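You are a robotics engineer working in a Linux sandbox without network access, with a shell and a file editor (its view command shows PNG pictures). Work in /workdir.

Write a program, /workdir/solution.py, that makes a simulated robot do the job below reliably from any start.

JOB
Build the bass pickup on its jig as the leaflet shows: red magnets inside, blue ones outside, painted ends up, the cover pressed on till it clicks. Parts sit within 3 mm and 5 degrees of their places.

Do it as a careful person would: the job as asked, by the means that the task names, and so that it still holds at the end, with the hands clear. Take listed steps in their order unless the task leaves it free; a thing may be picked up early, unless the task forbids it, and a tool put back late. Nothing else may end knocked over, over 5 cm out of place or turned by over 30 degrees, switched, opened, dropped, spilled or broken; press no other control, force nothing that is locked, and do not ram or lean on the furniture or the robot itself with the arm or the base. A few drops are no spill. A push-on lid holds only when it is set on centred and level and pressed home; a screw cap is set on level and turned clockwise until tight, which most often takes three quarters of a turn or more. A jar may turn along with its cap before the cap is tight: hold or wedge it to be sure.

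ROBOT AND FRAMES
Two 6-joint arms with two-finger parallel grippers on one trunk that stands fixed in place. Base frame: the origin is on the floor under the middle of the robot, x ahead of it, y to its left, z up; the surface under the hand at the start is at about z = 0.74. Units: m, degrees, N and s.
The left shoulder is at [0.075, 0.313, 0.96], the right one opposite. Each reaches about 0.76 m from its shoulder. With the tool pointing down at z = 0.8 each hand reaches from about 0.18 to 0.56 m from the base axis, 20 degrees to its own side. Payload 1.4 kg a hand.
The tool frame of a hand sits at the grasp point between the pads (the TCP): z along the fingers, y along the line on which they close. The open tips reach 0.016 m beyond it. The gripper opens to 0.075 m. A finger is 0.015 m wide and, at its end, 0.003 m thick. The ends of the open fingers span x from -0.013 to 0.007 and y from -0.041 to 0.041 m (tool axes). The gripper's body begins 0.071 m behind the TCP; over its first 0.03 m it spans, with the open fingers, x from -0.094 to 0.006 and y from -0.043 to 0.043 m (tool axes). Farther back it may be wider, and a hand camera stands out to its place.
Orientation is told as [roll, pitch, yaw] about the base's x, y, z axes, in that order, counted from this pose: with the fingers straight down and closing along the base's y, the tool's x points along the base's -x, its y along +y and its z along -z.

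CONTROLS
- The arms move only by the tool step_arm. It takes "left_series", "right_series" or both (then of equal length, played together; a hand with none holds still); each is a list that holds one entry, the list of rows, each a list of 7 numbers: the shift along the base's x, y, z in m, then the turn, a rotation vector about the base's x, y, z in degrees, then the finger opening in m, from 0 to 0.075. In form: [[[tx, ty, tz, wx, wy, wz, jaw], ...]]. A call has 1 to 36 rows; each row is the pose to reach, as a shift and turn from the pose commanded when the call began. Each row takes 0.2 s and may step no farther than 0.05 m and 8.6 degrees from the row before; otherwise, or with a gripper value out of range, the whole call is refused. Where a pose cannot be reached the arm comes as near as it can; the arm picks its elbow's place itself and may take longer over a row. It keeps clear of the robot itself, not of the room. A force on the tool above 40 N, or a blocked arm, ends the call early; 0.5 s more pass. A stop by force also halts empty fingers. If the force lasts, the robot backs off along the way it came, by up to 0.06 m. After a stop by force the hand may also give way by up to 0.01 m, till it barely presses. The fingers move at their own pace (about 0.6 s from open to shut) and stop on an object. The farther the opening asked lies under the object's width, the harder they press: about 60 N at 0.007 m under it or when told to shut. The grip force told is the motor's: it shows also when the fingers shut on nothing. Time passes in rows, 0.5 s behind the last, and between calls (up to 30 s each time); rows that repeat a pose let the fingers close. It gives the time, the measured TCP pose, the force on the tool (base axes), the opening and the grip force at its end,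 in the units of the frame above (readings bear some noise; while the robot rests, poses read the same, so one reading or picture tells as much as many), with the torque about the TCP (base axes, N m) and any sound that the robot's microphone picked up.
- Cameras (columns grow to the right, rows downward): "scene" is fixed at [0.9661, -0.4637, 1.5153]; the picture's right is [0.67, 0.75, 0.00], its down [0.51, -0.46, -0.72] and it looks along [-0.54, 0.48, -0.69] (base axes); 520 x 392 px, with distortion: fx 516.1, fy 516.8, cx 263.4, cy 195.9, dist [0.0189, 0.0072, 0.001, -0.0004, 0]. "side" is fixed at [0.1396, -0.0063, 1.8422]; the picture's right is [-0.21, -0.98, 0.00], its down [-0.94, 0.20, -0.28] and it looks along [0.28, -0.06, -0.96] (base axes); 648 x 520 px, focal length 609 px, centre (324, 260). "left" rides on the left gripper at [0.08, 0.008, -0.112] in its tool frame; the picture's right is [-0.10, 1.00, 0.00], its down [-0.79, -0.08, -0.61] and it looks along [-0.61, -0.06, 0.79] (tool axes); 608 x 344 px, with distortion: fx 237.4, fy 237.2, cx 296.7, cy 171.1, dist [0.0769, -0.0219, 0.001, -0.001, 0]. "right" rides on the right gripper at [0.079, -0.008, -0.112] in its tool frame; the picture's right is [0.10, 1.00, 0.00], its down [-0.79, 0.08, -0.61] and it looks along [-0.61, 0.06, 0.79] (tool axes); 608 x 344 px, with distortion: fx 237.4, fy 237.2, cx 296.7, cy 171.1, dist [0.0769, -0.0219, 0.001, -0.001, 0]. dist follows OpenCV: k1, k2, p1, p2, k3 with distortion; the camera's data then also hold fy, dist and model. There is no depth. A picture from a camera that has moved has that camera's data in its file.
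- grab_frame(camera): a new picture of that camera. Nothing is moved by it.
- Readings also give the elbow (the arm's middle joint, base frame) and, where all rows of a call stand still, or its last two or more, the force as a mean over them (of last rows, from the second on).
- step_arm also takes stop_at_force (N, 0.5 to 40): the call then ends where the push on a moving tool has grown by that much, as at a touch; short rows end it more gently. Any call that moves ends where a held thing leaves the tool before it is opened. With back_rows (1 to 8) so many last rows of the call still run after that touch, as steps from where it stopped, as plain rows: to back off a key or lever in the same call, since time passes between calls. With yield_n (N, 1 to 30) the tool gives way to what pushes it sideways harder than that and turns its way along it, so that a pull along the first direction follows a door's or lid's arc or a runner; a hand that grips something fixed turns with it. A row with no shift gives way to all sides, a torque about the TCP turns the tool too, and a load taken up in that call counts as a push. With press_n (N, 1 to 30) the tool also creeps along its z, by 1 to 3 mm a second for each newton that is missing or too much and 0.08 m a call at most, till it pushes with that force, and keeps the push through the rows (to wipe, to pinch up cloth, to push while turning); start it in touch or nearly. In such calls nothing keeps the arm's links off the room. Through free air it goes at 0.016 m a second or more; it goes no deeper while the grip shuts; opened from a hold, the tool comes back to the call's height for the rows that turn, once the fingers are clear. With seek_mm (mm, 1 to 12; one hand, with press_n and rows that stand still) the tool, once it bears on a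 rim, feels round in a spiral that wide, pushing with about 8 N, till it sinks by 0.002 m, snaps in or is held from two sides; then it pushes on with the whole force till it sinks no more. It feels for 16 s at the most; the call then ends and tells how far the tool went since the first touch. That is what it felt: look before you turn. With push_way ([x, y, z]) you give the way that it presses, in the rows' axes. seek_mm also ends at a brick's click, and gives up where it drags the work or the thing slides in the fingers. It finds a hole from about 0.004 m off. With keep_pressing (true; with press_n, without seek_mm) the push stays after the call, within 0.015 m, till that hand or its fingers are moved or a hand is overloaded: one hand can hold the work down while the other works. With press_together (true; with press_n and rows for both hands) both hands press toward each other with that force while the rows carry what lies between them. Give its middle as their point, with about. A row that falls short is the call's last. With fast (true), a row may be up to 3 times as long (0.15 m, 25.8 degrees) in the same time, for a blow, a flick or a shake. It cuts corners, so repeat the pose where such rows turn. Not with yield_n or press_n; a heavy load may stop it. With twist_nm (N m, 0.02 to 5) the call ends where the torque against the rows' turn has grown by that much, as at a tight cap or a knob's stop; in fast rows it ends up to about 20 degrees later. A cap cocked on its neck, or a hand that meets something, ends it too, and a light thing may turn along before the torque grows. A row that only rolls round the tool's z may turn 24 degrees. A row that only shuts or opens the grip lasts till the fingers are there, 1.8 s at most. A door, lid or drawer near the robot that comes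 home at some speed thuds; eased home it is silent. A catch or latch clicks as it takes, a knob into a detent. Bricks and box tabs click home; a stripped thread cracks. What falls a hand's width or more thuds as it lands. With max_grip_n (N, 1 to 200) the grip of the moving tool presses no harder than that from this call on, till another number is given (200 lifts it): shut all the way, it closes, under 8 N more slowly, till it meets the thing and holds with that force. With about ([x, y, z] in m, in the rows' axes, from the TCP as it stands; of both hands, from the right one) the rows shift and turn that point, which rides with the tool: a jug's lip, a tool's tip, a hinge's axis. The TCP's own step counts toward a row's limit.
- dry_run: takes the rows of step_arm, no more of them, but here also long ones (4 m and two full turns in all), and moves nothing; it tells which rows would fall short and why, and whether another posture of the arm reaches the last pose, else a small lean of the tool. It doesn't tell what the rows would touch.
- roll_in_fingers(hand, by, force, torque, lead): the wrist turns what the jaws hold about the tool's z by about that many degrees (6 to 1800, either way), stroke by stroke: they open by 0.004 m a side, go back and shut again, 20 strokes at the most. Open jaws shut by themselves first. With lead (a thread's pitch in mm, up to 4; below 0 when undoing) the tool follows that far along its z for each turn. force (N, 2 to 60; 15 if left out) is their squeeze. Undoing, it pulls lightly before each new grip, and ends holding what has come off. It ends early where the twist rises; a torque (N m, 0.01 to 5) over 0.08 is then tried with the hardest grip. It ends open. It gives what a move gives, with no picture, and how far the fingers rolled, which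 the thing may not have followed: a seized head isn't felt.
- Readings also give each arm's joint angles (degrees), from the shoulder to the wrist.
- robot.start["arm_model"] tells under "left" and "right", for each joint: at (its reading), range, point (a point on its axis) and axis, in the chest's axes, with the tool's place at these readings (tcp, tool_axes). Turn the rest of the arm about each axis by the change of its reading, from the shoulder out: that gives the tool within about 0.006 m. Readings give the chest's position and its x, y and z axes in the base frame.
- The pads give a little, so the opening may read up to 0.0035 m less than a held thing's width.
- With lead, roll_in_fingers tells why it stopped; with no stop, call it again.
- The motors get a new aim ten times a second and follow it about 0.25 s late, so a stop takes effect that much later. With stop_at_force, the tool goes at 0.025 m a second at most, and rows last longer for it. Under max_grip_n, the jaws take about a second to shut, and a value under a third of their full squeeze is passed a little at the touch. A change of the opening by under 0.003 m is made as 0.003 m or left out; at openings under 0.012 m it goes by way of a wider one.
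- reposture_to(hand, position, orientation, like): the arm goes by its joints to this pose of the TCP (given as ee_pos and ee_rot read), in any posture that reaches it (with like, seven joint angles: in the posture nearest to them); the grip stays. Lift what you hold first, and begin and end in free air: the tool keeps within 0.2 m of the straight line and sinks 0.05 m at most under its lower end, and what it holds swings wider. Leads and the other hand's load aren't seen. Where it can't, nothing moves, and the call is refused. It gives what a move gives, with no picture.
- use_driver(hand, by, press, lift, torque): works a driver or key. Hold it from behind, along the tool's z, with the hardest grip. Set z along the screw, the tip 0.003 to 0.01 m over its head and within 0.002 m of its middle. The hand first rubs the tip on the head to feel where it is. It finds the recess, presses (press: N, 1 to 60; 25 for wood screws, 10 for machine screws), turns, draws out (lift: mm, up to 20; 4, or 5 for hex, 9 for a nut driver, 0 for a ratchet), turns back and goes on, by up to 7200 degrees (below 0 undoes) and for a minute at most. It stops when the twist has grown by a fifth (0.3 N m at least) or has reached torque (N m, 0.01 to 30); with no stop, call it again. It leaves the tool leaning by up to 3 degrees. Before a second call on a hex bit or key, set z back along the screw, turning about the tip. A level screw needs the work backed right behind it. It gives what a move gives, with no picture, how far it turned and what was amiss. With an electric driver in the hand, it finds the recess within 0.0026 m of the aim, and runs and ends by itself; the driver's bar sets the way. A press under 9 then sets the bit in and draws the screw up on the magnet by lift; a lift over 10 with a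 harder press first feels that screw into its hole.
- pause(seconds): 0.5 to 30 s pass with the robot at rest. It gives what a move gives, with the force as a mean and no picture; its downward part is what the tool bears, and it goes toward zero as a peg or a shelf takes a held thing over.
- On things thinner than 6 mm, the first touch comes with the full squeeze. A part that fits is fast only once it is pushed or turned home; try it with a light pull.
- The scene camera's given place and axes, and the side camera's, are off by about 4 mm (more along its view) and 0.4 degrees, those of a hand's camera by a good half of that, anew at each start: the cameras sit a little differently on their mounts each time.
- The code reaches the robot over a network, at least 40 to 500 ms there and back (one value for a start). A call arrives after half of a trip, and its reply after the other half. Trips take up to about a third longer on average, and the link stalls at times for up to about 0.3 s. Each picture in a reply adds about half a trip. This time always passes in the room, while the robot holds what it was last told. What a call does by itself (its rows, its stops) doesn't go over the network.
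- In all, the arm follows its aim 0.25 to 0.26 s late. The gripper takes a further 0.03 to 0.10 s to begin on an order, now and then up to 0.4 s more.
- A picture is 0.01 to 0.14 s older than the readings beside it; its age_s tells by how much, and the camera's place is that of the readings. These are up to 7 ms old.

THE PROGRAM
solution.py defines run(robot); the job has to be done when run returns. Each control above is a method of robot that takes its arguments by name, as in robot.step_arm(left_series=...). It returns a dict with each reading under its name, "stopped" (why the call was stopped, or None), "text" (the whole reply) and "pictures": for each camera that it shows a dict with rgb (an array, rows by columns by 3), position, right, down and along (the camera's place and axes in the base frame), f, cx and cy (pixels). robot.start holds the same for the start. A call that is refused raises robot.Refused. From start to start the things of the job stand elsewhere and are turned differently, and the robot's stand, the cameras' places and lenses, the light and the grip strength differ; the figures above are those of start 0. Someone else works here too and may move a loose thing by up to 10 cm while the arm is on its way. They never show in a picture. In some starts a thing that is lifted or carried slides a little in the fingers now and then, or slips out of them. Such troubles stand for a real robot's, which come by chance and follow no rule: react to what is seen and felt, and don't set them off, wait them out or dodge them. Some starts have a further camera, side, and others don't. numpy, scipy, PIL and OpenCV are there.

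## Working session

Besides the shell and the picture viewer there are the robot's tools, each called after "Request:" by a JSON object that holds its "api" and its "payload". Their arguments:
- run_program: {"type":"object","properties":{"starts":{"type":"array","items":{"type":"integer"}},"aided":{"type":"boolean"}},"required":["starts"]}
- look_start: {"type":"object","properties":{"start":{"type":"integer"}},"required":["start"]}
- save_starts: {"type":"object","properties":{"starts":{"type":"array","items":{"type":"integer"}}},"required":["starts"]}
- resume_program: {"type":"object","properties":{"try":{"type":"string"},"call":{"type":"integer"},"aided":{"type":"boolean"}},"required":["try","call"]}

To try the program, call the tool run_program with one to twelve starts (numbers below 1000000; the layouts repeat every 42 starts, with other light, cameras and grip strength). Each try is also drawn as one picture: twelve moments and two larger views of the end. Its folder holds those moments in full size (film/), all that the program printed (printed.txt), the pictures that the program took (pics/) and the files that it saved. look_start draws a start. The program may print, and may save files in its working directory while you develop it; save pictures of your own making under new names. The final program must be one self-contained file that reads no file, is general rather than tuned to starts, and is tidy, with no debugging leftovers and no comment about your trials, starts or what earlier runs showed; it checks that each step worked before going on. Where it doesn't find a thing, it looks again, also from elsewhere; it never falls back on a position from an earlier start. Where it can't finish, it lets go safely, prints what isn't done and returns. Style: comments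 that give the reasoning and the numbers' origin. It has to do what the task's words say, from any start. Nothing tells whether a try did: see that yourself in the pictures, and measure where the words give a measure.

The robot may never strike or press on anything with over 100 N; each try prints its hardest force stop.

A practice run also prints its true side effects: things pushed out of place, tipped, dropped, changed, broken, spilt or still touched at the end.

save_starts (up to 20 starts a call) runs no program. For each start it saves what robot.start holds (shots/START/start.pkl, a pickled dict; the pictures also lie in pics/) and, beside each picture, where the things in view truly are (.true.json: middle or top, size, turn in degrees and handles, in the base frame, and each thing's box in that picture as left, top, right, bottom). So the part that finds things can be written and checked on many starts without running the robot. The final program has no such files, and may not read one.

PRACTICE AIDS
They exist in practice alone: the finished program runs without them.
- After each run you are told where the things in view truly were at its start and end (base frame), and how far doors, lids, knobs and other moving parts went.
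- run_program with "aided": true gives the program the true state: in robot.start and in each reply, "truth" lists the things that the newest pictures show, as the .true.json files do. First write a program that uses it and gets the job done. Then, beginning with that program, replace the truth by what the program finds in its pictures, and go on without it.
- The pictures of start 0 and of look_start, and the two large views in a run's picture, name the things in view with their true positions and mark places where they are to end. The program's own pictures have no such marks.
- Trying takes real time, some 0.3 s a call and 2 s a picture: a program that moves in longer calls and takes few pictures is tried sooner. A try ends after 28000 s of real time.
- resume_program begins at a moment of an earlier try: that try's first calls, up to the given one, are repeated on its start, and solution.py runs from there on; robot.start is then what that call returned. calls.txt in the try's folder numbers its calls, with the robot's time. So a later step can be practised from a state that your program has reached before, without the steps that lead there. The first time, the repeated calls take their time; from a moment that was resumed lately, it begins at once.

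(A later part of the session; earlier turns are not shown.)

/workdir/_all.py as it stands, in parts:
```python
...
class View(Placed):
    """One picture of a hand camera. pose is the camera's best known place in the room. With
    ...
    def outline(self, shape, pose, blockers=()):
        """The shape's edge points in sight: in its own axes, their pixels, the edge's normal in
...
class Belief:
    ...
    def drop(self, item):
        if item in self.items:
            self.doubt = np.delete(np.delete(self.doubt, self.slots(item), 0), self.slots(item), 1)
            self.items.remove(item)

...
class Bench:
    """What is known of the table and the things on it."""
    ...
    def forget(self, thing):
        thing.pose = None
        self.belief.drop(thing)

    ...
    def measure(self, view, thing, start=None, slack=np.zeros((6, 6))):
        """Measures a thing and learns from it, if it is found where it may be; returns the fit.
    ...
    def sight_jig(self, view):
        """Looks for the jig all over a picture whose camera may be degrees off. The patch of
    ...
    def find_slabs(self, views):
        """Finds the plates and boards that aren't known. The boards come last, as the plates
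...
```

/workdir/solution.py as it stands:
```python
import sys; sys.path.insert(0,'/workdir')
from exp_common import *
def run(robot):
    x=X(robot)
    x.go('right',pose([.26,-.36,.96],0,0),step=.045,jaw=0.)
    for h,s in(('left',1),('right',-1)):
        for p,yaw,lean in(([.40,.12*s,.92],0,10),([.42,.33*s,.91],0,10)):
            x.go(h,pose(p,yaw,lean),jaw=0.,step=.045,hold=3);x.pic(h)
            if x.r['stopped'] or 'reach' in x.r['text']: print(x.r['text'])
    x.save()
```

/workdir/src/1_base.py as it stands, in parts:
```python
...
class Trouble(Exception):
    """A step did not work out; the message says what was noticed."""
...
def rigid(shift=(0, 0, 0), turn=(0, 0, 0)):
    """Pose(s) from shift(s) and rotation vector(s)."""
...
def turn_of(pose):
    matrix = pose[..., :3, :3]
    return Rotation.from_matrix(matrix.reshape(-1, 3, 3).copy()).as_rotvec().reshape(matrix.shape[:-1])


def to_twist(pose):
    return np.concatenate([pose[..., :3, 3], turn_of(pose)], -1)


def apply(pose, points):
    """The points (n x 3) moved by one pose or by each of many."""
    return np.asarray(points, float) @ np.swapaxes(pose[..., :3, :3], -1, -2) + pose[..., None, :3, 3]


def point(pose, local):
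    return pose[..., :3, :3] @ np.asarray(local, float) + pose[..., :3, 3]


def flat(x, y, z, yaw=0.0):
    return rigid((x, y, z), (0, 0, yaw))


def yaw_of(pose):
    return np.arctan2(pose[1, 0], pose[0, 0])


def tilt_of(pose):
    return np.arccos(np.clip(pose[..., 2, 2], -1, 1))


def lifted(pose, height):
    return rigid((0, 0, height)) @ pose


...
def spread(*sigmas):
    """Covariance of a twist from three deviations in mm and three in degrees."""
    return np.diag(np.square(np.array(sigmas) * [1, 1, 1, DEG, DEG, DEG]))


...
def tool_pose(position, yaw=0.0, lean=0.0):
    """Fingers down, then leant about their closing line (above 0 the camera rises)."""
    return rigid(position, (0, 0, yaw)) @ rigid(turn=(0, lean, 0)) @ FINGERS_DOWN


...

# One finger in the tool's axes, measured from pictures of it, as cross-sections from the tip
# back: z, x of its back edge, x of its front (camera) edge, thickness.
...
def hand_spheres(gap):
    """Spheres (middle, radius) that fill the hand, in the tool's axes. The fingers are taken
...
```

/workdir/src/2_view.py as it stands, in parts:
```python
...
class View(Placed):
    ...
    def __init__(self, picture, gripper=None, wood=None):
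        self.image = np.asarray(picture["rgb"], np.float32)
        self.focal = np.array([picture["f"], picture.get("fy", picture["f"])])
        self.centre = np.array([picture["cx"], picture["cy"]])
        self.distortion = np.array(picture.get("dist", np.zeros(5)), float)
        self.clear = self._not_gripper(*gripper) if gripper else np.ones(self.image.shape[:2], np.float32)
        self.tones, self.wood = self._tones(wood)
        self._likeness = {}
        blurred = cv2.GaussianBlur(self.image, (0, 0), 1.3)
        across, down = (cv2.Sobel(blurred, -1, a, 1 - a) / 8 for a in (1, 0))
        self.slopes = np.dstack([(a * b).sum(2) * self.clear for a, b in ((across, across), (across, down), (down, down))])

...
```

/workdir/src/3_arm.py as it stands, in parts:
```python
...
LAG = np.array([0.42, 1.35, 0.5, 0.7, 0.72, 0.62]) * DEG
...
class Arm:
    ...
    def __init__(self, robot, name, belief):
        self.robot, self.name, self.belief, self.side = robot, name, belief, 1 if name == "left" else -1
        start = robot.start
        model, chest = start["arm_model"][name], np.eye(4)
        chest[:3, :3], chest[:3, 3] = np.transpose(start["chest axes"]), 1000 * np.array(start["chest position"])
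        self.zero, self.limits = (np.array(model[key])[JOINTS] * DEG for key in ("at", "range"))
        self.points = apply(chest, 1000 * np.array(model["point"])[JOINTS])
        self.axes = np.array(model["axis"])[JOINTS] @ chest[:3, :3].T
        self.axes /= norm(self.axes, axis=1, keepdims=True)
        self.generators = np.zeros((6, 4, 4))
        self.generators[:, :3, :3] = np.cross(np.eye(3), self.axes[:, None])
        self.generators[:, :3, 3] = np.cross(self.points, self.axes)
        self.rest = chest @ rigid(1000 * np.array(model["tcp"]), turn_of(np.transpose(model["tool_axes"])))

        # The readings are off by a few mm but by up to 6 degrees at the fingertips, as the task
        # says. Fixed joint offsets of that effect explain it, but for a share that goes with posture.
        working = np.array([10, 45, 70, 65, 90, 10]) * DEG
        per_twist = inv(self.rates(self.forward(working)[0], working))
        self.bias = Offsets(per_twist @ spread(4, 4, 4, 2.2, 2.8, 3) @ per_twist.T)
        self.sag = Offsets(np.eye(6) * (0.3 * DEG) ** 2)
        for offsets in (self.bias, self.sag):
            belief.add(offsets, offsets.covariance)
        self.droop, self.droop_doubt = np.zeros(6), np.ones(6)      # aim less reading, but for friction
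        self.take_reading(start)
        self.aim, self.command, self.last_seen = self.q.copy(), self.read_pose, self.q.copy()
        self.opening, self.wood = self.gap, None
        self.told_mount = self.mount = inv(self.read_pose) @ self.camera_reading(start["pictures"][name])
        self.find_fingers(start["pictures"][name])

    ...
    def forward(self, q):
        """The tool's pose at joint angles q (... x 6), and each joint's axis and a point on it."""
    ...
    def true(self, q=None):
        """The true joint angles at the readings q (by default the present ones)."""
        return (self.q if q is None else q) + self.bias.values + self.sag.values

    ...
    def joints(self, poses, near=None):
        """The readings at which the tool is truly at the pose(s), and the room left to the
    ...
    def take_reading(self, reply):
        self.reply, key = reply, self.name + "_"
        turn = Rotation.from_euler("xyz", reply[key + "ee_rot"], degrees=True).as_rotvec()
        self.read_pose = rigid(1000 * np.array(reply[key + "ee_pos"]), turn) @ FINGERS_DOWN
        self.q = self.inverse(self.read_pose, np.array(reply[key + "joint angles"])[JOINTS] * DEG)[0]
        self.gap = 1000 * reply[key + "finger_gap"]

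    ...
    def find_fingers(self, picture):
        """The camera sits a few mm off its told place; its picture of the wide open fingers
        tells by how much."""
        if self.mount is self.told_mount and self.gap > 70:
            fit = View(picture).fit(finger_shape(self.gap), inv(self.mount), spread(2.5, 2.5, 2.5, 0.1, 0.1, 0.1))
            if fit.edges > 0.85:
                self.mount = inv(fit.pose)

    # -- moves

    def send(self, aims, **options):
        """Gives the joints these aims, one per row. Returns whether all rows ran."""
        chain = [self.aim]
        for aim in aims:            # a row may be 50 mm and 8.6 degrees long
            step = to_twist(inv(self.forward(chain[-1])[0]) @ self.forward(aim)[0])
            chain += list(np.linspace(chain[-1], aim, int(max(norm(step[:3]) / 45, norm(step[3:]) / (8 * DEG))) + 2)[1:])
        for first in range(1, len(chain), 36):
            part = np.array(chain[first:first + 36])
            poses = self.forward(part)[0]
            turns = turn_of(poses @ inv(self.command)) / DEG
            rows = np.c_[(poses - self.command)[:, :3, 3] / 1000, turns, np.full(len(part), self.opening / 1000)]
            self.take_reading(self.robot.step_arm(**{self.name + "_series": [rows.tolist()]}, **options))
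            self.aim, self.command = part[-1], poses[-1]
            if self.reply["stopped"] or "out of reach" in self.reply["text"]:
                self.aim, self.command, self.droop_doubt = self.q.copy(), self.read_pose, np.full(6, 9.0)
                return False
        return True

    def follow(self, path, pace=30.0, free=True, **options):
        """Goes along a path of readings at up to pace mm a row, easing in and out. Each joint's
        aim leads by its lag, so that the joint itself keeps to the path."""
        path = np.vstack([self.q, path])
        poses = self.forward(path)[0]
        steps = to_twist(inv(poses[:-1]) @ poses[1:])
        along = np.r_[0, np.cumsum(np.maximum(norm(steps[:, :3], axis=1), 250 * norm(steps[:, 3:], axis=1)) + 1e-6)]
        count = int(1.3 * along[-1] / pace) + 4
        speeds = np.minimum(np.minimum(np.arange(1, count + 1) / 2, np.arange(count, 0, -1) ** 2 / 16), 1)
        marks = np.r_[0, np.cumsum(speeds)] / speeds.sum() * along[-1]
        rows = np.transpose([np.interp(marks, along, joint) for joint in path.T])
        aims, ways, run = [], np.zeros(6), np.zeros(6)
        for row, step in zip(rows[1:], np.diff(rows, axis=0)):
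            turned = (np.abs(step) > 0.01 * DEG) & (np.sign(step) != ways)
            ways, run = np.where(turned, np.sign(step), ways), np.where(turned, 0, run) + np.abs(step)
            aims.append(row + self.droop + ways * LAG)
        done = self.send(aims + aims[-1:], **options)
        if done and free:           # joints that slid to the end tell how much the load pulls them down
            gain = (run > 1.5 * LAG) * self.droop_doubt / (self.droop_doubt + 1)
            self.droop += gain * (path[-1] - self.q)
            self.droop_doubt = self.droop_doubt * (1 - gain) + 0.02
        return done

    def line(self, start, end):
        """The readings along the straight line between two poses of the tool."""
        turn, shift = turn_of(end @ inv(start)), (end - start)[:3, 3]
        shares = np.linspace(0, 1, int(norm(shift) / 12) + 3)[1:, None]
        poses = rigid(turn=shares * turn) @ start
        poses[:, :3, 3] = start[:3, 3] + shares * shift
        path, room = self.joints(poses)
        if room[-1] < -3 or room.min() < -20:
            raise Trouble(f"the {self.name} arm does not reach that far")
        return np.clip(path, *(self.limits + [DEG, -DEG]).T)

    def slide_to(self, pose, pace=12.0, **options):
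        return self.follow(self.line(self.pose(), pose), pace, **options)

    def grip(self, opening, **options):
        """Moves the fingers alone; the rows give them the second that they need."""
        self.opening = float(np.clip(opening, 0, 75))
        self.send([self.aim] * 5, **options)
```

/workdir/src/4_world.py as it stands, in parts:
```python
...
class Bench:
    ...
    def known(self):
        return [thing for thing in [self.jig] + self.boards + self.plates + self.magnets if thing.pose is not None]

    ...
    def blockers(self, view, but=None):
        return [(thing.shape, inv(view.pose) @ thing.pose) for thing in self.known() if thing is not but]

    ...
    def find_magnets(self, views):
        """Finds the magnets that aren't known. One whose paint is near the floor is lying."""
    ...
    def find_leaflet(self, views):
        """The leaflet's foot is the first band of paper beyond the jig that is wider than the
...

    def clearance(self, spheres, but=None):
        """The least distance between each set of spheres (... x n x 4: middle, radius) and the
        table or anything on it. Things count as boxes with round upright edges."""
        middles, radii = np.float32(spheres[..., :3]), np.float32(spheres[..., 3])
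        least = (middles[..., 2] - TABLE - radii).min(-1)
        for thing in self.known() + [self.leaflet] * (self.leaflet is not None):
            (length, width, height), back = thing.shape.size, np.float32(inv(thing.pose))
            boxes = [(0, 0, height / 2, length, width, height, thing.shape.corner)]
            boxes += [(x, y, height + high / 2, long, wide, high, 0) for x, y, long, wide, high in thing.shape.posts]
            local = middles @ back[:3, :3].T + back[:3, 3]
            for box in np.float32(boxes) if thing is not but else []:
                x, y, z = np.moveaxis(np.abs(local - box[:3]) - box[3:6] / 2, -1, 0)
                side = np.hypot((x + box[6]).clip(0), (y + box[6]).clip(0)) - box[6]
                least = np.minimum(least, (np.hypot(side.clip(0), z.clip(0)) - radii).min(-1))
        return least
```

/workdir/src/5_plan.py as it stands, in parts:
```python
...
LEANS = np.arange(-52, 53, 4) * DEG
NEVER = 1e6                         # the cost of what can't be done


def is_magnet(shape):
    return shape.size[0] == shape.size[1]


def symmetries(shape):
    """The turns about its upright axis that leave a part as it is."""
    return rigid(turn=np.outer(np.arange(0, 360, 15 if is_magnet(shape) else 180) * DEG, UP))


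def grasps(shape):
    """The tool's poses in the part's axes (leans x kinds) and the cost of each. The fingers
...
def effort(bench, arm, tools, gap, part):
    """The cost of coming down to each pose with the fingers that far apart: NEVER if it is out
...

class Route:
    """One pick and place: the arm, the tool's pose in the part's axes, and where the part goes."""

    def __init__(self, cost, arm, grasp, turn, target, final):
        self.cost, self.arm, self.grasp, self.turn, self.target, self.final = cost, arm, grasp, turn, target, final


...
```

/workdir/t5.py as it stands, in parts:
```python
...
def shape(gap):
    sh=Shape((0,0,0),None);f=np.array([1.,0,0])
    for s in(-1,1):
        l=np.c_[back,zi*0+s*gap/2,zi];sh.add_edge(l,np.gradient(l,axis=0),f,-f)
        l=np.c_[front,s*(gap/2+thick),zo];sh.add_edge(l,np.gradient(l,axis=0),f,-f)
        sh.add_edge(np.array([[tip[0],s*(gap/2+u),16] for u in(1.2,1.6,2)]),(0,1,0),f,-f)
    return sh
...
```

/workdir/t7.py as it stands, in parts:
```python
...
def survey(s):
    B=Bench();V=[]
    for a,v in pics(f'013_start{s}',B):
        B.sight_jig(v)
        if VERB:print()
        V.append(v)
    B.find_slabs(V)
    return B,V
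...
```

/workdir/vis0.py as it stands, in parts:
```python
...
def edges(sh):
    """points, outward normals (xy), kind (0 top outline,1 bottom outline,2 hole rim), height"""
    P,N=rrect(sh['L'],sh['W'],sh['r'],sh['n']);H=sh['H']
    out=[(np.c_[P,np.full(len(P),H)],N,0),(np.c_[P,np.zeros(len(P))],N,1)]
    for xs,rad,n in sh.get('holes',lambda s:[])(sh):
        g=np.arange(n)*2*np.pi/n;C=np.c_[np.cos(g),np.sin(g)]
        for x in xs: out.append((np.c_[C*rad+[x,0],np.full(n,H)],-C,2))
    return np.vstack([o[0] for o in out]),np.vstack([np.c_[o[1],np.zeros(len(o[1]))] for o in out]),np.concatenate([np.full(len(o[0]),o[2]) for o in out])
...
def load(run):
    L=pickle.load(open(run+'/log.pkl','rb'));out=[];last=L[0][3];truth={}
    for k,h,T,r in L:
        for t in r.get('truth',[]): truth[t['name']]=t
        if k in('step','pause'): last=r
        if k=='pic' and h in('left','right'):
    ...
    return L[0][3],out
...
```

```bash
cd /workdir && python3 - <<'EOF'
import re
def sub(f,a,b):
    s=open(f).read(); assert s.count(a)==1,(f,a,s.count(a)); open(f,'w').write(s.replace(a,b))

# --- world: clearance split, load as blocker
sub('src/4_world.py','''    def clearance(self, spheres, but=None):
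        """The least distance between each set of spheres (... x n x 4: middle, radius) and the
        table or anything on it. Things count as boxes with round upright edges."""
        middles, radii = np.float32(spheres[..., :3]), np.float32(spheres[..., 3])
        least = (middles[..., 2] - TABLE - radii).min(-1)
''','''    def clearance(self, spheres, but=None, table=TABLE):
        """The least distance between each set of spheres (... x n x 4: middle, radius) and the
        table or anything on it. Things count as boxes with round upright edges."""
        middles, radii = np.float32(spheres[..., :3]), np.float32(spheres[..., 3])
        least = (middles[..., 2] - table - radii).min(-1)
''')
sub('src/4_world.py','''        return [(thing.shape, inv(view.pose) @ thing.pose) for thing in self.known() if thing is not but]''',
'''        return view.held + [(thing.shape, inv(view.pose) @ thing.pose) for thing in self.known() if thing is not but]''')
sub('src/2_view.py','''        self._likeness = {}
''','''        self.held, self._likeness = [], {}      # held: the shape and pose of a part in the hand
''')
s=open('src/3_arm.py').read()
i=s.index('    # -- moves')
s=s[:i]+'''    # -- moves

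    def send(self, aims, **options):
        """Gives the joints these aims, one per row. Returns whether all rows ran."""
        chain = [self.aim]
        for aim in aims:            # a row may be 50 mm and 8.6 degrees long
            step = to_twist(inv(self.forward(chain[-1])[0]) @ self.forward(aim)[0])
            chain += list(np.linspace(chain[-1], aim, int(max(norm(step[:3]) / 45, norm(step[3:]) / (7.5 * DEG))) + 2)[1:])
        chain = np.array(chain[1:])
        while len(chain):           # a call has 36 rows at most, and its turns stay unambiguous
            poses = self.forward(chain[:36])[0]
            turns = turn_of(poses @ inv(self.command)) / DEG
            count = np.r_[norm(turns, axis=1) > 100, True].argmax()
            rows = np.c_[(poses - self.command)[:, :3, 3] / 1000, turns, np.full(len(poses), self.opening / 1000)]
            self.take_reading(self.robot.step_arm(**{self.name + "_series": [rows[:count].tolist()]}, **options))
            self.aim, self.command, chain = chain[count - 1], poses[count - 1], chain[count:]
            if self.reply["stopped"] or "out of reach" in self.reply["text"]:
                self.aim, self.command, self.droop_doubt = self.q.copy(), self.read_pose, np.full(6, 9.0)
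                return False
        return True

    def follow(self, path, pace=30.0, free=True, **options):
        """Goes along a path of readings at up to pace mm a row, easing in and out. Each joint's
        aim leads by its lag, so that the joint itself keeps to the path."""
        path = np.vstack([self.q, path])
        poses = self.forward(path)[0]
        steps = to_twist(inv(poses[:-1]) @ poses[1:])
        along = np.r_[0, np.cumsum(np.maximum(norm(steps[:, :3], axis=1), 250 * norm(steps[:, 3:], axis=1)) + 1e-6)]
        count = int(1.3 * along[-1] / pace) + 4
        speeds = np.minimum(np.minimum(np.arange(1, count + 1) / 2, np.arange(count, 0, -1) ** 2 / 16), 1)
        marks = np.r_[0, np.cumsum(speeds)] / speeds.sum() * along[-1]
        rows = np.transpose([np.interp(marks, along, joint) for joint in path.T])
        aims, ways, run = [], np.zeros(6), np.zeros(6)
        for row, step in zip(rows[1:], np.diff(rows, axis=0)):
            turned = (np.abs(step) > 0.01 * DEG) & (np.sign(step) != ways)
            ways, run = np.where(turned, np.sign(step), ways), np.where(turned, 0, run) + np.abs(step)
            aims.append(self.within_limits(row + self.droop + ways * LAG))
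        done = self.send(aims + aims[-1:], **options)
        if done and free:           # joints that slid to the end tell how much the load pulls them down
            gain = (run > 1.5 * LAG) * self.droop_doubt / (self.droop_doubt + 1)
            self.droop += gain * (aims[-1] - self.droop - ways * LAG - self.q)
            self.droop_doubt = self.droop_doubt * (1 - gain) + 0.02
        return done

    def within_limits(self, q):
        return np.clip(q, *(self.limits + [0.3 * DEG, -0.3 * DEG]).T)

    def line(self, start, end):
        """The readings along the straight line between two poses, as far as the limits allow."""
        turn, shift = turn_of(end @ inv(start)), (end - start)[:3, 3]
        shares = np.linspace(0, 1, int(norm(shift) / 12) + 3)[1:, None]
        poses = rigid(turn=shares * turn) @ start
        poses[:, :3, 3] = start[:3, 3] + shares * shift
        return self.within_limits(self.joints(poses)[0])

    def slide_to(self, pose, pace=12.0, **options):
        return self.follow(self.line(self.pose(), pose), pace, **options)

    def twitch(self, change):
        """Turns some joints by a little. The others are aimed at where they are, so they stick."""
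        return self.send([self.within_limits(self.q + self.droop + change + np.sign(change) * LAG)] * 3)

    def grip(self, opening, **options):
        """Moves the fingers alone, with the joints at ease; the rows give them time."""
        self.opening = float(np.clip(opening, 0, 75))
        return self.send([self.within_limits(self.q + self.droop)] * 4, **options)

    def body(self):
        """Spheres that fill the hand and points on the part in it, in the tool's axes."""
        spheres = hand_spheres(max(self.gap, self.opening))
        if self.load is None:
            return spheres
        length, width, height = self.load.shape.size
        box = [(x, y, z) for x in np.linspace(-length / 2, length / 2, 9) for y in (-width / 2, 0, width / 2) for z in (0, height)]
        return np.vstack([spheres, np.c_[apply(self.hold, box), np.zeros(len(box))]])
'''
s=s.replace('''        self.opening, self.wood = self.gap, None
''','''        self.opening, self.wood = self.gap, None
        self.load = self.hold = None        # the part in the hand, and its pose in the tool's axes
''')
open('src/3_arm.py','w').write(s)

s=open('src/5_plan.py').read()
i=s.index('class Route:')
s=s[:i]+'''class Seat:
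    """Where a part goes, relative to the thing that bears it. entry: how far above that it
    meets the pins or the bore that guide it; 0 for a place on the table."""

    def __init__(self, base, offset, entry=0.0):
        self.base, self.offset, self.entry = base, offset, entry

    @property
    def pose(self):
        return self.base.pose @ self.offset

    def release(self, shape):
        """The pose in which the part is let go. One that is guided slides the last few mm, which
        keeps the fingers off what lies under it and off the magnets beside it."""
        return lifted(self.pose, (5 if is_magnet(shape) else 3) if self.entry else 0.5)


class Route:
    """One pick and place: the arm, the part's pose as it is taken (one of its symmetries), the
    tool's pose in those axes, and the seat."""

    def __init__(self, cost, arm, part, turn, grasp, seat):
        self.cost, self.arm, self.part, self.turn, self.grasp, self.seat = cost, arm, part, turn, grasp, seat

    @property
    def tool(self):
        return self.part.pose @ self.turn @ self.grasp


def resting_seats(bench, part):
    """Free places on the table between the robot and the jig, where both hands reach."""
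    places = np.array([(x, y, TABLE) for x in range(310, 480, 20) for y in range(-160, 161, 20)], float)
    spare = bench.clearance(np.c_[places + 5 * UP, np.zeros(len(places))][:, None], part, table=0)
    costs = norm(places[:, :2] - (400, 0), axis=1) - 2 * np.minimum(spare, 90)
    costs[spare < part.shape.size[0] / 2 + 20] = NEVER
    seats = []
    for _ in range(3):
        if costs.min() < NEVER:
            place = places[costs.argmin()]
            costs[norm(places - place, axis=1) < 70] = NEVER
            yaws = [0] if is_magnet(part.shape) else np.arange(0, 180, 45) * DEG
            seats += [Seat(bench.jig, inv(bench.jig.pose) @ flat(*place, yaw)) for yaw in yaws]
    return seats


def plan(bench, arms, part, seat, detours=True):
    """The cheapest way to bring a part to its seat. Where no grasp suits both ends, the route
    ends on the table, from where the part can be taken anew or by the other hand."""
    (tools, own), turns, width = grasps(part.shape), symmetries(part.shape), part.shape.size[1]

    def costs(arm, pose, play):     # symmetries x leans x kinds
        return effort(bench, arm, (pose @ turns)[:, None, None] @ tools, width + play, part)

    def best(arm, total, to):
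        turn, lean, kind = np.unravel_index(total.argmin(), total.shape)
        return Route(total.min(), arm, part, turns[turn], tools[lean, kind], to)

    takes = {arm: costs(arm, part.pose, PLAY_TO_TAKE) + own for arm in arms}
    puts = {arm: costs(arm, seat.release(part.shape), PLAY_TO_LEAVE).min(0) for arm in arms}
    routes = [best(arm, takes[arm] + puts[arm], seat) for arm in arms]
    if detours and min(route.cost for route in routes) > 2 * DETOUR:
        for rest in resting_seats(bench, part):
            there = {arm: costs(arm, rest.pose, PLAY_TO_TAKE).min(0) for arm in arms}
            onward = min((there[arm] + own + puts[arm]).min() for arm in arms)
            # Setting down goes with any grasp of a lean if it goes with the highest.
            routes += [best(arm, takes[arm] + there[arm].min(1, keepdims=True) + onward + DETOUR, rest) for arm in arms]
    return min(routes, key=lambda route: route.cost)
'''
s=s.replace('''NEVER = 1e6                         # the cost of what can't be done
''','''NEVER = 1e6                         # the cost of what can't be done
DETOUR = 5.0                        # the cost of setting a part down on the way
PLAY_TO_TAKE = 12.0                 # opening beyond a part's width: twice the arm's worst scatter a side
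PLAY_TO_LEAVE = 5.0                 # just clear of it, as the pads spring back
''')
open('src/5_plan.py','w').write(s)
EOF
cat > t17.py <<'EOF'
"""offline planning on the logged surveys"""
from t8 import *
import t7;t7.VERB=False
def seats(B):
    base,coil,top,cover=B.plates
    return [(base,Seat(B.jig,flat(0,0,15),12)),(coil,Seat(base,flat(0,0,4),11))]+[(m,Seat(coil,flat(x,0,0),14)) for m,x in zip(B.magnets,BORES)]+[(top,Seat(coil,flat(0,0,14),12)),(cover,Seat(base,flat(0,0,4),18))]
def desc(r):
    T=r.tool;y=np.arctan2(-T[0,1],T[1,1])/DEG
    return f"{r.arm.name[0]} c{r.cost:.1f} lean{np.arcsin(-r.grasp[0,2])/DEG:.0f} x{point(r.grasp,FINGERTIP)[0]:.0f} z{point(r.grasp,FINGERTIP)[2]:.1f} yaw{y:.0f}"+('' if r.seat.entry else f' ->rest {r.seat.pose[:2,3].round()}')
for s in [int(a) for a in sys.argv[1:]]:
    B,V=survey(s);B.find_leaflet(V);B.find_magnets(V);arms=list(B.A.values())
    print('==',s,B.jig.pose[:2,3].round())
    for part,seat in seats(B):
        if part.pose is None:continue
        for k in range(3):
            t0=time.time();r=plan(B,arms,part,seat);print('  ',part.name,desc(r),f'{time.time()-t0:.1f}s',flush=True)
            part.pose=r.seat.pose
            if r.seat is seat:break
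EOF
python3 t17.py 0 2 5
```

```text
== 0 [514.  -1.]
   baseplate l c2.7 lean-20 x-18 z0.6 yaw5 0.3s
   coil r c1.4 lean-24 x-10 z6.1 yaw74 0.4s
   blue magnet r c1.4 lean-24 x0 z15.0 yaw-0 0.6s
   red magnet r c1.0 lean-20 x0 z18.0 yaw-0 0.7s
   red magnet r c1.0 lean-20 x0 z18.0 yaw-0 0.6s
   blue magnet r c0.6 lean12 x0 z15.0 yaw120 0.6s
   top plate l c3.1 lean-24 x-10 z1.1 yaw5 0.3s
   cover l c1.6 lean-24 x-10 z13.1 yaw-24 0.3s
== 2 [563. -48.]
   baseplate l c9.1 lean-0 x-10 z-2.0 yaw9 ->rest [390.   0.] 2.5s
   baseplate r c4.1 lean24 x-10 z3.5 yaw135 0.3s
   coil r c4.2 lean-36 x-10 z7.4 yaw-61 0.3s
   blue magnet r c2.0 lean-28 x0 z15.0 yaw-0 0.7s
   red magnet r c1.5 lean-24 x0 z18.0 yaw-0 0.7s
   red magnet r c1.4 lean-24 x0 z18.0 yaw-0 0.7s
   top plate l c10.2 lean-12 x-10 z-0.4 yaw-3 ->rest [390.   0.] 2.6s
   top plate r c4.5 lean24 x-10 z3.5 yaw135 0.4s
   cover r c5.2 lean-44 x-10 z15.2 yaw-3 0.4s
== 5 [465. -99.]
   baseplate l c3.6 lean-24 x-18 z1.1 yaw-12 0.5s
   coil r c0.0 lean-0 x-10 z3.0 yaw37 0.4s
   blue magnet r c0.0 lean-0 x0 z15.0 yaw-0 1.0s
   red magnet r c0.0 lean-0 x0 z18.0 yaw75 0.9s
   red magnet r c0.0 lean-0 x0 z18.0 yaw-0 1.0s
   blue magnet r c4.8 lean44 x0 z15.0 yaw-14 0.8s
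   top plate r c3.9 lean-28 x-10 z1.5 yaw-3 0.5s
   cover r c0.4 lean-12 x-10 z11.6 yaw-3 0.5s
```

```bash
cd /workdir && cat > src/6_job.py <<'EOF'


# ---------------------------------------------------------------- the job

MOVED_A_LITTLE = spread(6, 6, 1, 2, 2, 6)
JUST_GRIPPED = spread(1.2, 1.2, 1.2, 0.7, 2.5, 0.5)     # the pads leave a part free to turn about y only
STILL_HELD = spread(0.3, 0.15, 0.3, 0.15, 0.4, 0.1)
SLIPPED = spread(5, 1, 5, 1, 12, 1)
JUST_LEFT = spread(1.2, 1.2, 4, 2.5, 2.5, 1.5)
GRIP = 45.0                         # N


class Builder:
    """Carries the job out, one part after the other."""

    def __init__(self, robot):
        self.bench = Bench()
        self.arms = [Arm(robot, name, self.bench.belief) for name in ("left", "right")]
        self.parked = set(self.arms)

    # -- getting about

    def travel(self, arm, goal):
        """Takes the hand to a pose by way of the air over the parts. The way is made higher, and
        drawn back from the leaflet, until it passes everything with room to spare."""
        if arm in self.parked:
            self.parked.discard(arm)
            for other in self.arms:
                if other is not arm:
                    self.park(other)
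        start, body, ways = arm.pose(), arm.body(), []
        for back, height in ((0, 0), (0, 815), (0, 850), (50, 850), (110, 880), (170, 910)):
            out, over = (rigid((-back, 0, max(0, height - (apply(pose, body[:, :3])[:, 2] - body[:, 3]).min()))) @ pose
                         for pose in (start, goal))
            up, down = arm.line(start, out), arm.line(over, goal)
            path = np.vstack([arm.q, up, np.linspace(up[-1], down[0], 40), down])
            spare = self.bench.clearance(arm.spheres(path, body))
            # Far from its ends the way needs more room, as the arm trails its aim at speed.
            to_ends = np.min([norm((arm.pose(path) - pose)[:, :3, 3], axis=1) for pose in (start, goal)], 0)
            wanted = np.minimum(min(spare[0], spare[-1], 8) - 1 + to_ends / 6, 22)
            ways.append(((spare - wanted).min(), path[1:]))
            if ways[-1][0] >= 0:
                break
        self.must(arm, arm.follow(max(ways, key=lambda way: way[0])[1]))

    def park(self, arm):
        if arm not in self.parked:
            self.travel(arm, tool_pose((260, 400 * arm.side, 940)))
            self.parked.add(arm)

    @staticmethod
    def must(arm, done):
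        if not done:
            raise Trouble(f"the {arm.name} arm stopped short: {arm.reply['stopped'] or 'out of reach'}")

    # -- looking

    def survey(self):
        """Looks over the table from above with both hands, and finds what isn't known."""
        bench, views = self.bench, []
        for arm in self.arms:
            for across in (90, 220, 330):
                x, y = (520, 0) if bench.jig.pose is None else bench.jig.pose[:2, 3]
                self.travel(arm, tool_pose((x - 110, y + arm.side * across, 890)))
                views.append(arm.look())
                bench.sight_jig(views[-1])
        bench.find_slabs(views)
        bench.find_leaflet(views)
        bench.find_magnets(views)
        for view in views:
            bench.belief.drop(view)

    def look(self, arm, part=None, slack=np.zeros((6, 6))):
        """Takes a picture and measures the part in the hand, the things near it and, last, the
        given part, whose fit is returned."""
        bench, view = self.bench, arm.look()
        try:
            if arm.load:
                self.measure_load(arm, view)
            for thing in bench.known():
                if thing is not part and norm((thing.pose - arm.pose())[:2, 3]) < thing.shape.size[0] / 2 + 70:
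                    bench.measure(view, thing)
            if part:
                fit = bench.measure(view, part)
                return fit if fit.good or not slack.any() else bench.measure(view, part, slack=slack)
        finally:
            bench.belief.drop(view)

    def measure_load(self, arm, view):
        for covariance in (arm.hold_doubt, SLIPPED):
            fit = view.fit(arm.load.shape, inv(arm.mount) @ arm.hold, covariance)
            if fit.good and fit.edges > 0.7:
                break
        if not fit.good:
            raise Trouble(f"the {arm.load.name} is not seen in the hand")
        arm.hold, arm.hold_doubt, view.held = arm.mount @ fit.pose, STILL_HELD, [(arm.load.shape, fit.pose)]

    # -- taking a part

    def take(self, route):
        bench, arm, part = self.bench, route.arm, route.part
        width = part.shape.size[1]
        arm.opening = width + PLAY_TO_TAKE
        self.travel(arm, lifted(route.tool, 50))
        if not self.look(arm, part, MOVED_A_LITTLE).good:
            raise Trouble(f"the {part.name} is not where it was")
        for height in (part.shape.size[2] + 8, 0):
            self.must(arm, arm.slide_to(lifted(route.tool, height)))
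            self.look(arm, part)
            note("take", part.name, height, to_twist(inv(lifted(route.tool, height)) @ arm.pose()))
        for _ in range(3):
            error = to_twist(inv(route.tool) @ arm.pose())
            if abs((arm.pose() - route.tool)[2, 3]) < 0.8 and abs(error[0]) < 3:
                break
            self.must(arm, arm.slide_to(route.tool))
            self.look(arm, part)
            note("take again", part.name, to_twist(inv(route.tool) @ arm.pose()))
        hold = inv(arm.pose()) @ part.pose @ route.turn
        self.must(arm, arm.grip(0, max_grip_n=GRIP))
        note("gap", arm.gap, arm.reply[arm.name + "_grip_force"])
        if not width - 4 < arm.gap < width + 1.5:
            raise Trouble(f"the fingers did not close on the {part.name}")
        # The pads centre the part and square it with themselves.
        hold[:3, :3] = rigid(turn=np.cross(hold[:3, 1], (0, 1, 0)))[:3, :3] @ hold[:3, :3]
        hold[1, 3] = 0
        arm.load, arm.hold, arm.hold_doubt, arm.droop_doubt = part, hold, JUST_GRIPPED, arm.droop_doubt + 1
        bench.forget(part)
        self.must(arm, arm.slide_to(lifted(arm.pose(), 30)))
        self.look(arm)
        note("hold", to_twist(inv(hold) @ arm.hold))

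    # -- setting it down

    def deliver(self, arm, seat):
        bench, part = self.bench, arm.load
        shape, turns = part.shape, symmetries(part.shape)
        costs = effort(bench, arm, seat.release(shape) @ turns @ inv(arm.hold), shape.size[1] + PLAY_TO_LEAVE, None)
        note("deliver", costs.min())
        turn = turns[costs.argmin()]

        def tool(height):
            return lifted(seat.pose, height) @ turn @ inv(arm.hold)

        def error():
            return to_twist(inv(seat.pose @ turn) @ arm.pose() @ arm.hold)

        self.travel(arm, tool(seat.entry + 25))
        self.look(arm)
        note("over", error())
        if seat.entry:
            for attempt in range(5):
                self.must(arm, arm.slide_to(tool(seat.entry + 4)))
                self.look(arm)
                note("near", error())
                if self.thread(arm, seat, turn, error):
                    break
                self.must(arm, arm.slide_to(lifted(arm.pose(), 10)))
            else:
                raise Trouble(f"the {part.name} does not go on")
        self.must(arm, arm.slide_to(seat.release(shape) @ turn @ inv(arm.hold), pace=4, free=False))
        self.look(arm)
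        note("down", error())
        self.must(arm, arm.grip(shape.size[1] + PLAY_TO_LEAVE))
        arm.load, arm.droop_doubt = None, arm.droop_doubt + 1
        part.shape = UPRIGHT_MAGNET.get(shape.colour, shape)
        bench.put(part, seat.pose @ turn, JUST_LEFT, seat.base)
        self.must(arm, arm.slide_to(lifted(arm.pose(), 35)))
        self.must(arm, arm.grip(75))
        fit = self.look(arm, part)
        off = to_twist(inv(seat.pose @ turn) @ part.pose)
        note("left", part.name, fit.good, off)
        if seat.entry and fit.good and norm(off[:3]) < 2:
            bench.put(part, seat.pose @ turn, SEATED, seat.base)
            self.look(arm, part)

    def thread(self, arm, seat, turn, error):
        """Brings the held part from just over its guides onto them. Moves of the whole arm
        scatter by more than the lead-ins catch. So the wrist alone lines the part up, allowing for
        the arc on which the shoulder alone then lowers it."""
        for _ in range(7):
            rates = arm.rates(arm.pose() @ arm.hold, arm.true())
            off = error() - np.r_[0, 0, seat.entry - 0.5, 0, 0, 0]
            change = np.zeros(6)
            change[[1, 3, 4, 5]] = -np.linalg.solve(rates[np.ix_([0, 1, 2, 5], [1, 3, 4, 5])], off[[0, 1, 2, 5]])
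            if is_magnet(arm.load.shape):
                change[:] = 0
                change[[1, 3, 4]] = -np.linalg.solve(rates[np.ix_([0, 1, 2], [1, 3, 4])], off[:3])
            wrist = change * [0, 0, 0, 1, 1, 1]
            miss = rates @ wrist
            reach = 0 if is_magnet(arm.load.shape) else arm.load.shape.size[0] / 2 - 6
            miss = np.hypot(miss[0], abs(miss[1]) + reach * abs(miss[5]))
            note("thread", off, "miss", miss, change / DEG)
            if miss < 0.5:
                break
            wrist[np.abs(wrist) * np.maximum(norm(rates[:2], axis=0), reach * abs(rates[5])) < 0.2] = 0
            self.must(arm, arm.twitch(wrist))
            self.look(arm)
        self.must(arm, arm.twitch(np.eye(6)[1] * (change[1] - 4 / rates[2, 1])))
        self.look(arm)
        off = error()
        note("threaded", off)
        return off[2] + reach * abs(off[4]) < seat.entry - 1.2

    # -- the whole job

    def bring(self, part, seat):
        for _ in range(3):
            route = plan(self.bench, self.arms, part, seat)
            note("route", part.name, describe(route))
            if route.cost >= NEVER:
                raise Trouble(f"no hand gets at the {part.name}")
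            self.take(route)
            self.deliver(route.arm, route.seat)
            if route.seat is seat:
                return

    def build(self):
        bench = self.bench
        baseplate, coil, top_plate, cover = bench.plates
        self.survey()
        note("survey", *[f"\n  {t.name} {t.pose[:3, 3].round(1)} {yaw_of(t.pose) / DEG:.0f} {tilt_of(t.pose) / DEG:.0f}" for t in bench.known()])
        self.bring(baseplate, Seat(bench.jig, flat(0, 0, 15), 12))
        self.bring(coil, Seat(baseplate, flat(0, 0, 4), 11))
        for magnet, x in zip(bench.magnets, BORES):
            self.bring(magnet, Seat(coil, flat(x, 0, 0), 14))
        self.bring(top_plate, Seat(coil, flat(0, 0, 14), 12))
        self.bring(cover, Seat(baseplate, flat(0, 0, 4), 18))
        for arm in self.arms:
            self.park(arm)


def run(robot):
    Builder(robot).build()
EOF
cat > devwrap.py <<'EOF'


# ================================================================ development wrapper
import pickle as _pickle, time as _time, traceback as _tb, os as _os
np.set_printoptions(precision=2, suppress=True, linewidth=170, floatmode="fixed")
_STATE = {"calls": 0, "log": [], "shots": 0}
DRAW = True


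def note(*items):
    out = []
    for i in items:
        if isinstance(i, np.ndarray) and i.shape == (6,) and not (items[-1] is i and items[0] == "thread"):
            i = i / [1, 1, 1, DEG, DEG, DEG]
        out.append(f"{i:.2f}" if isinstance(i, float) else str(i))
    print(f"[{_STATE['calls']}]", *out, flush=True)


def describe(r):
    T = r.tool
    return (f"{r.arm.name} c{r.cost:.1f} lean{np.arcsin(-r.grasp[0, 2]) / DEG:.0f} x{point(r.grasp, FINGERTIP)[0]:.0f} "
            f"z{point(r.grasp, FINGERTIP)[2]:.1f} yaw{np.arctan2(-T[0, 1], T[1, 1]) / DEG:.0f}" + ("" if r.seat.entry else f" ->rest {r.seat.pose[:2, 3].round()}"))


def _pack(reply):
    reply = dict(reply)
    reply["pictures"] = {c: dict(p, rgb=cv2.imencode(".png", p["rgb"])[1]) for c, p in (reply.get("pictures") or {}).items()}
    return reply


class _Logged:
    def __init__(self, robot):
        self.robot, self.start, self.Refused = robot, robot.start, robot.Refused
        _STATE["log"].append(("start", {}, _pack(robot.start)))

    def __getattr__(self, name):
        def call(**kw):
            reply = getattr(self.robot, name)(**kw)
            _STATE["calls"] += 1
            _STATE["log"].append((name, kw, _pack(reply)))
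            if reply.get("stopped") or any(w in reply["text"] for w in ("click", "thud", "crack", "sound", "heard", "out of reach")):
                print(f"[{_STATE['calls']}] !!", reply.get("stopped"), "|", reply["text"].split("\n")[0][:300], flush=True)
            return reply
        return call


_fit, _polish = View.fit, View.polish


def _logged_fit(self, shape, expected, covariance, blockers=()):
    fit = _fit(self, shape, expected, covariance, blockers)
    self.__dict__.setdefault("fits", []).append((shape, fit, blockers))
    return fit


View.fit = _logged_fit
_look = Arm.look


def _draw(view):
    k = 2
    im = cv2.resize(np.ascontiguousarray(np.clip(view.image, 0, 255).astype(np.uint8)[..., ::-1]), None, fx=k, fy=k, interpolation=cv2.INTER_CUBIC)
    row = 0
    for shape, fit, blockers in getattr(view, "fits", [])[-12:]:
        if fit.seen > 0:
            c = (0, 255, 0) if fit.good else (0, 0, 255)
            for p in view.outline(shape, fit.pose, blockers)[1]:
                cv2.circle(im, tuple(np.round(((p + .5) * k - .5) * 16).astype(int)), 14, c, -1, cv2.LINE_AA, 4)
            row += 1
            cv2.putText(im, f"{shape.colour} e{fit.edges:.2f} c{fit.colour:.2f} s{fit.seen:.2f} z{fit.surprise:.0f}", (4, 18 * row), 0, 0.55, c, 1, cv2.LINE_AA)
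    _os.makedirs("fits", exist_ok=True)
    cv2.imwrite(f"fits/{view.call:03d}.jpg", im, [cv2.IMWRITE_JPEG_QUALITY, 88])


def _logged_look(self):
    if DRAW and _STATE.get("view") is not None:
        _draw(_STATE["view"])
    view = _look(self)
    view.call, _STATE["view"] = _STATE["calls"], view
    return view


Arm.look = _logged_look
_run = run


def run(robot):
    t0 = _time.process_time()
    try:
        _run(_Logged(robot))
    except Exception:
        print(_tb.format_exc()[-900:])
    finally:
        if DRAW and _STATE.get("view") is not None:
            _draw(_STATE["view"])
        if not _STATE.get("replay"):
            _pickle.dump(_STATE["log"], open("log.pkl", "wb"))
        print(f"cpu {_time.process_time() - t0:.0f} s, calls {_STATE['calls']}, t {_STATE['log'][-1][2].get('t')}")
EOF
cat > build.sh <<'EOF'
#!/bin/bash
# build.sh [final]: concatenates the pieces into solution.py (with the logging wrapper unless final)
cd /workdir
if [ "$1" = final ]; then cat src/[0-9]*.py | grep -v '^ *note(' > solution.py; else cat src/[0-9]*.py devwrap.py > solution.py; fi
python3 -m py_compile solution.py && wc -l solution.py
EOF
chmod +x build.sh; ./build.sh
```

```text
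1460 solution.py
```

Request:
{"api": "run_program", "payload": {"starts": [0], "aided": true}}

```text
start 0: the program ran to its end; ended at 1 s after 1 calls; force stops 0; side effects: none; picture: runs/014_start0/film.png
truly, at the start (base frame, m): brass baseplate middle [0.513, 0.285, 0.764], turned 5.0 degrees; copper coil middle [0.511, -0.306, 0.759], turned -106.0 degrees; short magnet middle [0.524, -0.116, 0.752], turned -8.0 degrees; tall magnet middle [0.49, -0.149, 0.758], turned -90.0 degrees; tall magnet middle [0.473, -0.11, 0.753], turned 113.0 degrees; short magnet middle [0.43, -0.296, 0.752], turned -108.0 degrees; top plate middle [0.519, 0.213, 0.759], turned 5.0 degrees; pickup cover middle [0.484, 0.14, 0.76], turned -23.0 degrees; yellow patch plug middle [0.51, -0.385, 0.747], turned -85.0 degrees; red patch lead middle [0.53, 0.509, 0.743]; red patch plug middle [0.51, 0.385, 0.747], turned -178.0 degrees; yellow patch lead middle [0.53, -0.509, 0.743]; yellow patch plug middle [0.55, -0.385, 0.747], turned 2.0 degrees; red patch plug middle [0.55, 0.385, 0.747], turned -178.0 degrees; blue patch plug middle [0.59, -0.385, 0.747], turned 2.0 degrees; green patch lead middle [0.61, 0.509, 0.743]
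truly, at the end (base frame, m): brass baseplate middle [0.513, 0.285, 0.764], turned 5.0 degrees; copper coil middle [0.511, -0.306, 0.759], turned -106.0 degrees; short magnet middle [0.524, -0.116, 0.752], turned -8.0 degrees; tall magnet middle [0.49, -0.149, 0.758], turned -90.0 degrees; tall magnet middle [0.473, -0.11, 0.753], turned 113.0 degrees; short magnet middle [0.43, -0.296, 0.752], turned -108.0 degrees; top plate middle [0.519, 0.213, 0.759], turned 5.0 degrees; pickup cover middle [0.484, 0.14, 0.76], turned -23.0 degrees; yellow patch plug middle [0.51, -0.385, 0.747], turned -85.0 degrees; red patch lead middle [0.53, 0.509, 0.743]; red patch plug middle [0.51, 0.385, 0.747], turned -178.0 degrees; yellow patch lead middle [0.53, -0.509, 0.743]; yellow patch plug middle [0.55, -0.385, 0.747], turned 2.0 degrees; red patch plug middle [0.55, 0.385, 0.747], turned -178.0 degrees; blue patch plug middle [0.59, -0.385, 0.747], turned 2.0 degrees; green patch lead middle [0.61, 0.509, 0.743]
^^^^^^^^^^^^^^^^^^^^^^^^^^^^^^^^^^^^^^^^^^^^^^^^^^
  File "solution.py", line 1173, in travel
    self.must(arm, arm.follow(max(ways, key=lambda way: way[0])[1]))
                   ~~~~~~~~~~^^^^^^^^^^^^^^^^^^^^^^^^^^^^^^^^^^^^^^
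  File "solution.py", line 775, in follow
    done = self.send(aims + aims[-1:], **options)
  File "solution.py", line 752, in send
    self.take_reading(self.robot.step_arm(**{self.name + "_series": [rows[:count].tolist()]}, **options))
                      ~~~~~~~~~~~~~~~~~~~^^^^^^^^^^^^^^^^^^^^^^^^^^^^^^^^^^^^^^^^^^^^^^^^^^^^^^^^^^^^^^^
  File "solution.py", line 1400, in call
    reply = getattr(self.robot, name)(**kw)
           ~~~~~~~~~~~~^^
Refused: 0.0751 is not a number from 0 to 0.075

cpu 0 s, calls 0, t 0.0
```

```bash
cd /workdir && sed -i 's/self.opening, self.wood = self.gap, None/self.opening, self.wood = 75.0, None/' src/3_arm.py && ./build.sh
```

```text
1460 solution.py
```

Request:
{"api": "run_program", "payload": {"starts": [0]}}

```text
start 0: the program ran to its end; ended at 315 s after 189 calls; force stops 0; side effects: bp magnet2 is still touched; picture: runs/015_start0/film.png
truly, at the start (base frame, m): brass baseplate middle [0.513, 0.285, 0.764], turned 5.0 degrees; copper coil middle [0.511, -0.306, 0.759], turned -106.0 degrees; short magnet middle [0.524, -0.116, 0.752], turned -8.0 degrees; tall magnet middle [0.49, -0.149, 0.758], turned -90.0 degrees; tall magnet middle [0.473, -0.11, 0.753], turned 113.0 degrees; short magnet middle [0.43, -0.296, 0.752], turned -108.0 degrees; top plate middle [0.519, 0.213, 0.759], turned 5.0 degrees; pickup cover middle [0.484, 0.14, 0.76], turned -23.0 degrees; yellow patch plug middle [0.51, -0.385, 0.747], turned -85.0 degrees; red patch lead middle [0.53, 0.509, 0.743]; red patch plug middle [0.51, 0.385, 0.747], turned -178.0 degrees; yellow patch lead middle [0.53, -0.509, 0.743]; yellow patch plug middle [0.55, -0.385, 0.747], turned 2.0 degrees; red patch plug middle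 [0.55, 0.385, 0.747], turned -178.0 degrees; blue patch plug middle [0.59, -0.385, 0.747], turned 2.0 degrees; green patch lead middle [0.61, 0.509, 0.743]
truly, at the end (base frame, m): brass baseplate middle [0.52, 0.0, 0.763], turned -90.0 degrees; copper coil middle [0.519, -0.001, 0.768], turned -90.0 degrees; short magnet middle [0.519, -0.03, 0.773], turned 155.0 degrees; tall magnet middle [0.49, -0.149, 0.758], turned -90.0 degrees; tall magnet middle [0.469, -0.113, 0.778], turned 112.0 degrees; short magnet middle [0.43, -0.296, 0.752], turned -108.0 degrees; top plate middle [0.519, 0.213, 0.759], turned 5.0 degrees; pickup cover middle [0.484, 0.139, 0.76], turned -23.0 degrees; magnet board middle [0.52, -0.215, 0.746], turned -90.0 degrees; pickup jig middle [0.52, 0.0, 0.753], turned -90.0 degrees; pickup leaflet middle [0.685, 0.028, 0.883], turned -90.0 degrees; yellow patch plug middle [0.51, -0.385, 0.747], turned 2.0 degrees; yellow patch plug middle [0.55, -0.385, 0.747], turned 0.0 degrees; blue patch plug middle [0.59, -0.385, 0.747], turned 2.0 degrees; red patch plug middle [0.51, 0.385, 0.747], turned -178.0 degrees; blue patch plug middle [0.63, -0.385, 0.747], turned 2.0 degrees
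truly, parts that move: middle fret slides from 0 (shut) to 2 (open) mm: 0 at the start, 0 to 0 on the way, 0 at the end
.43  0.81 -0.01 -0.04]
[143] thread [-0.40  0.55  9.93  0.81 -0.01 -0.04] miss 3.01 [ 0.00  1.14  0.00 -0.65  0.10  0.00]
[145] thread [-1.10  6.91 10.64  2.16  0.07 -0.01] miss 3.01 [0.00 1.20 0.00 0.65 0.04 0.00]
[147] thread [-0.75  3.15  8.66  1.41 -0.05  0.01] miss 0.32 [0.00 0.98 0.00 0.01 0.10 0.00]
[149] threaded [-0.60  1.43 16.11  0.75 -0.13 -0.00]
[152] near [-0.43  0.39 18.48  0.49 -0.15  0.01]
[152] thread [-0.43  0.39  4.98  0.49 -0.15  0.01] miss 1.38 [ 0.00  0.56  0.00 -0.29  0.12  0.00]
[154] thread [-0.74  2.78  2.50  1.08 -0.26  0.03] miss 2.03 [0.00 0.26 0.00 0.44 0.10 0.00]
[156] thread [-0.25  1.51  2.24  0.80 -0.33  0.03] miss 0.71 [0.00 0.25 0.00 0.15 0.01 0.00]
[158] thread [-0.49  1.64  2.27  0.80 -0.28  0.03] miss 0.94 [0.00 0.24 0.00 0.20 0.08 0.00]
[160] thread [ 0.12 -1.19 -0.33  0.25 -0.31  0.03] miss 1.08 [ 0.00 -0.03  0.00 -0.23  0.02  0.00]
[162] thread [-0.19 -1.20 -0.41  0.30 -0.30  0.03] miss 1.03 [ 0.00 -0.06  0.00 -0.21  0.11  0.00]
[164] thread [-0.48  1.57 -1.69  0.87 -0.22  0.06] miss 2.36 [ 0.00 -0.22  0.00  0.51  0.07  0.00]
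[168] threaded [-0.30  1.14 11.46  0.83 -0.07  0.03]
[170] down [-0.15  0.26 10.24  0.60  0.19  0.15]
[174] left blue magnet True [-0.25  0.00 -3.97 -0.61  3.76  0.05]
[174] route red magnet right c1.0 lean-20 x0 z18.0 yaw-0
[178] take red magnet 34.00 [-5.30  2.52 -4.56 -0.68 -0.57  0.11]
[180] take red magnet 0 [-4.06  0.26 -3.33 -0.15 -0.65  0.30]
[182] take again red magnet [ 0.97 -0.18 -1.74  0.02  0.29 -0.02]
[184] take again red magnet [-1.35 -0.33 -0.85 -0.06  0.08 -0.03]
[186] take again red magnet [ 0.37 -0.56  0.41  0.21  0.08 -0.06]
[187] gap 10.40 43.80
Traceback (most recent call last):
  File "solution.py", line 1452, in run
    _run(_Logged(robot))
    ~~~~^^^^^^^^^^^^^^^^
  File "solution.py", line 1362, in run
    Builder(robot).build()
    ~~~~~~~~~~~~~~~~~~~~^^
  File "solution.py", line 1354, in build
    self.bring(magnet, Seat(coil, flat(x, 0, 0), 14))
    ~~~~~~~~~~^^^^^^^^^^^^^^^^^^^^^^^^^^^^^^^^^^^^^^^
  File "solution.py", line 1341, in bring
    self.take(route)
    ~~~~~~~~~^^^^^^^
  File "solution.py", line 1258, in take
    self.look(arm)
    ~~~~~~~~~^^^^^
  File "solution.py", line 1208, in look
    self.measure_load(arm, view)
    ~~~~~~~~~~~~~~~~~^^^^^^^^^^^
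  File "solution.py", line 1224, in measure_load
    raise Trouble(f"the {arm.load.name} is not seen in the hand")
<run_path>.Trouble: the red magnet is not seen in the hand

cpu 29 s, calls 189, t None
```

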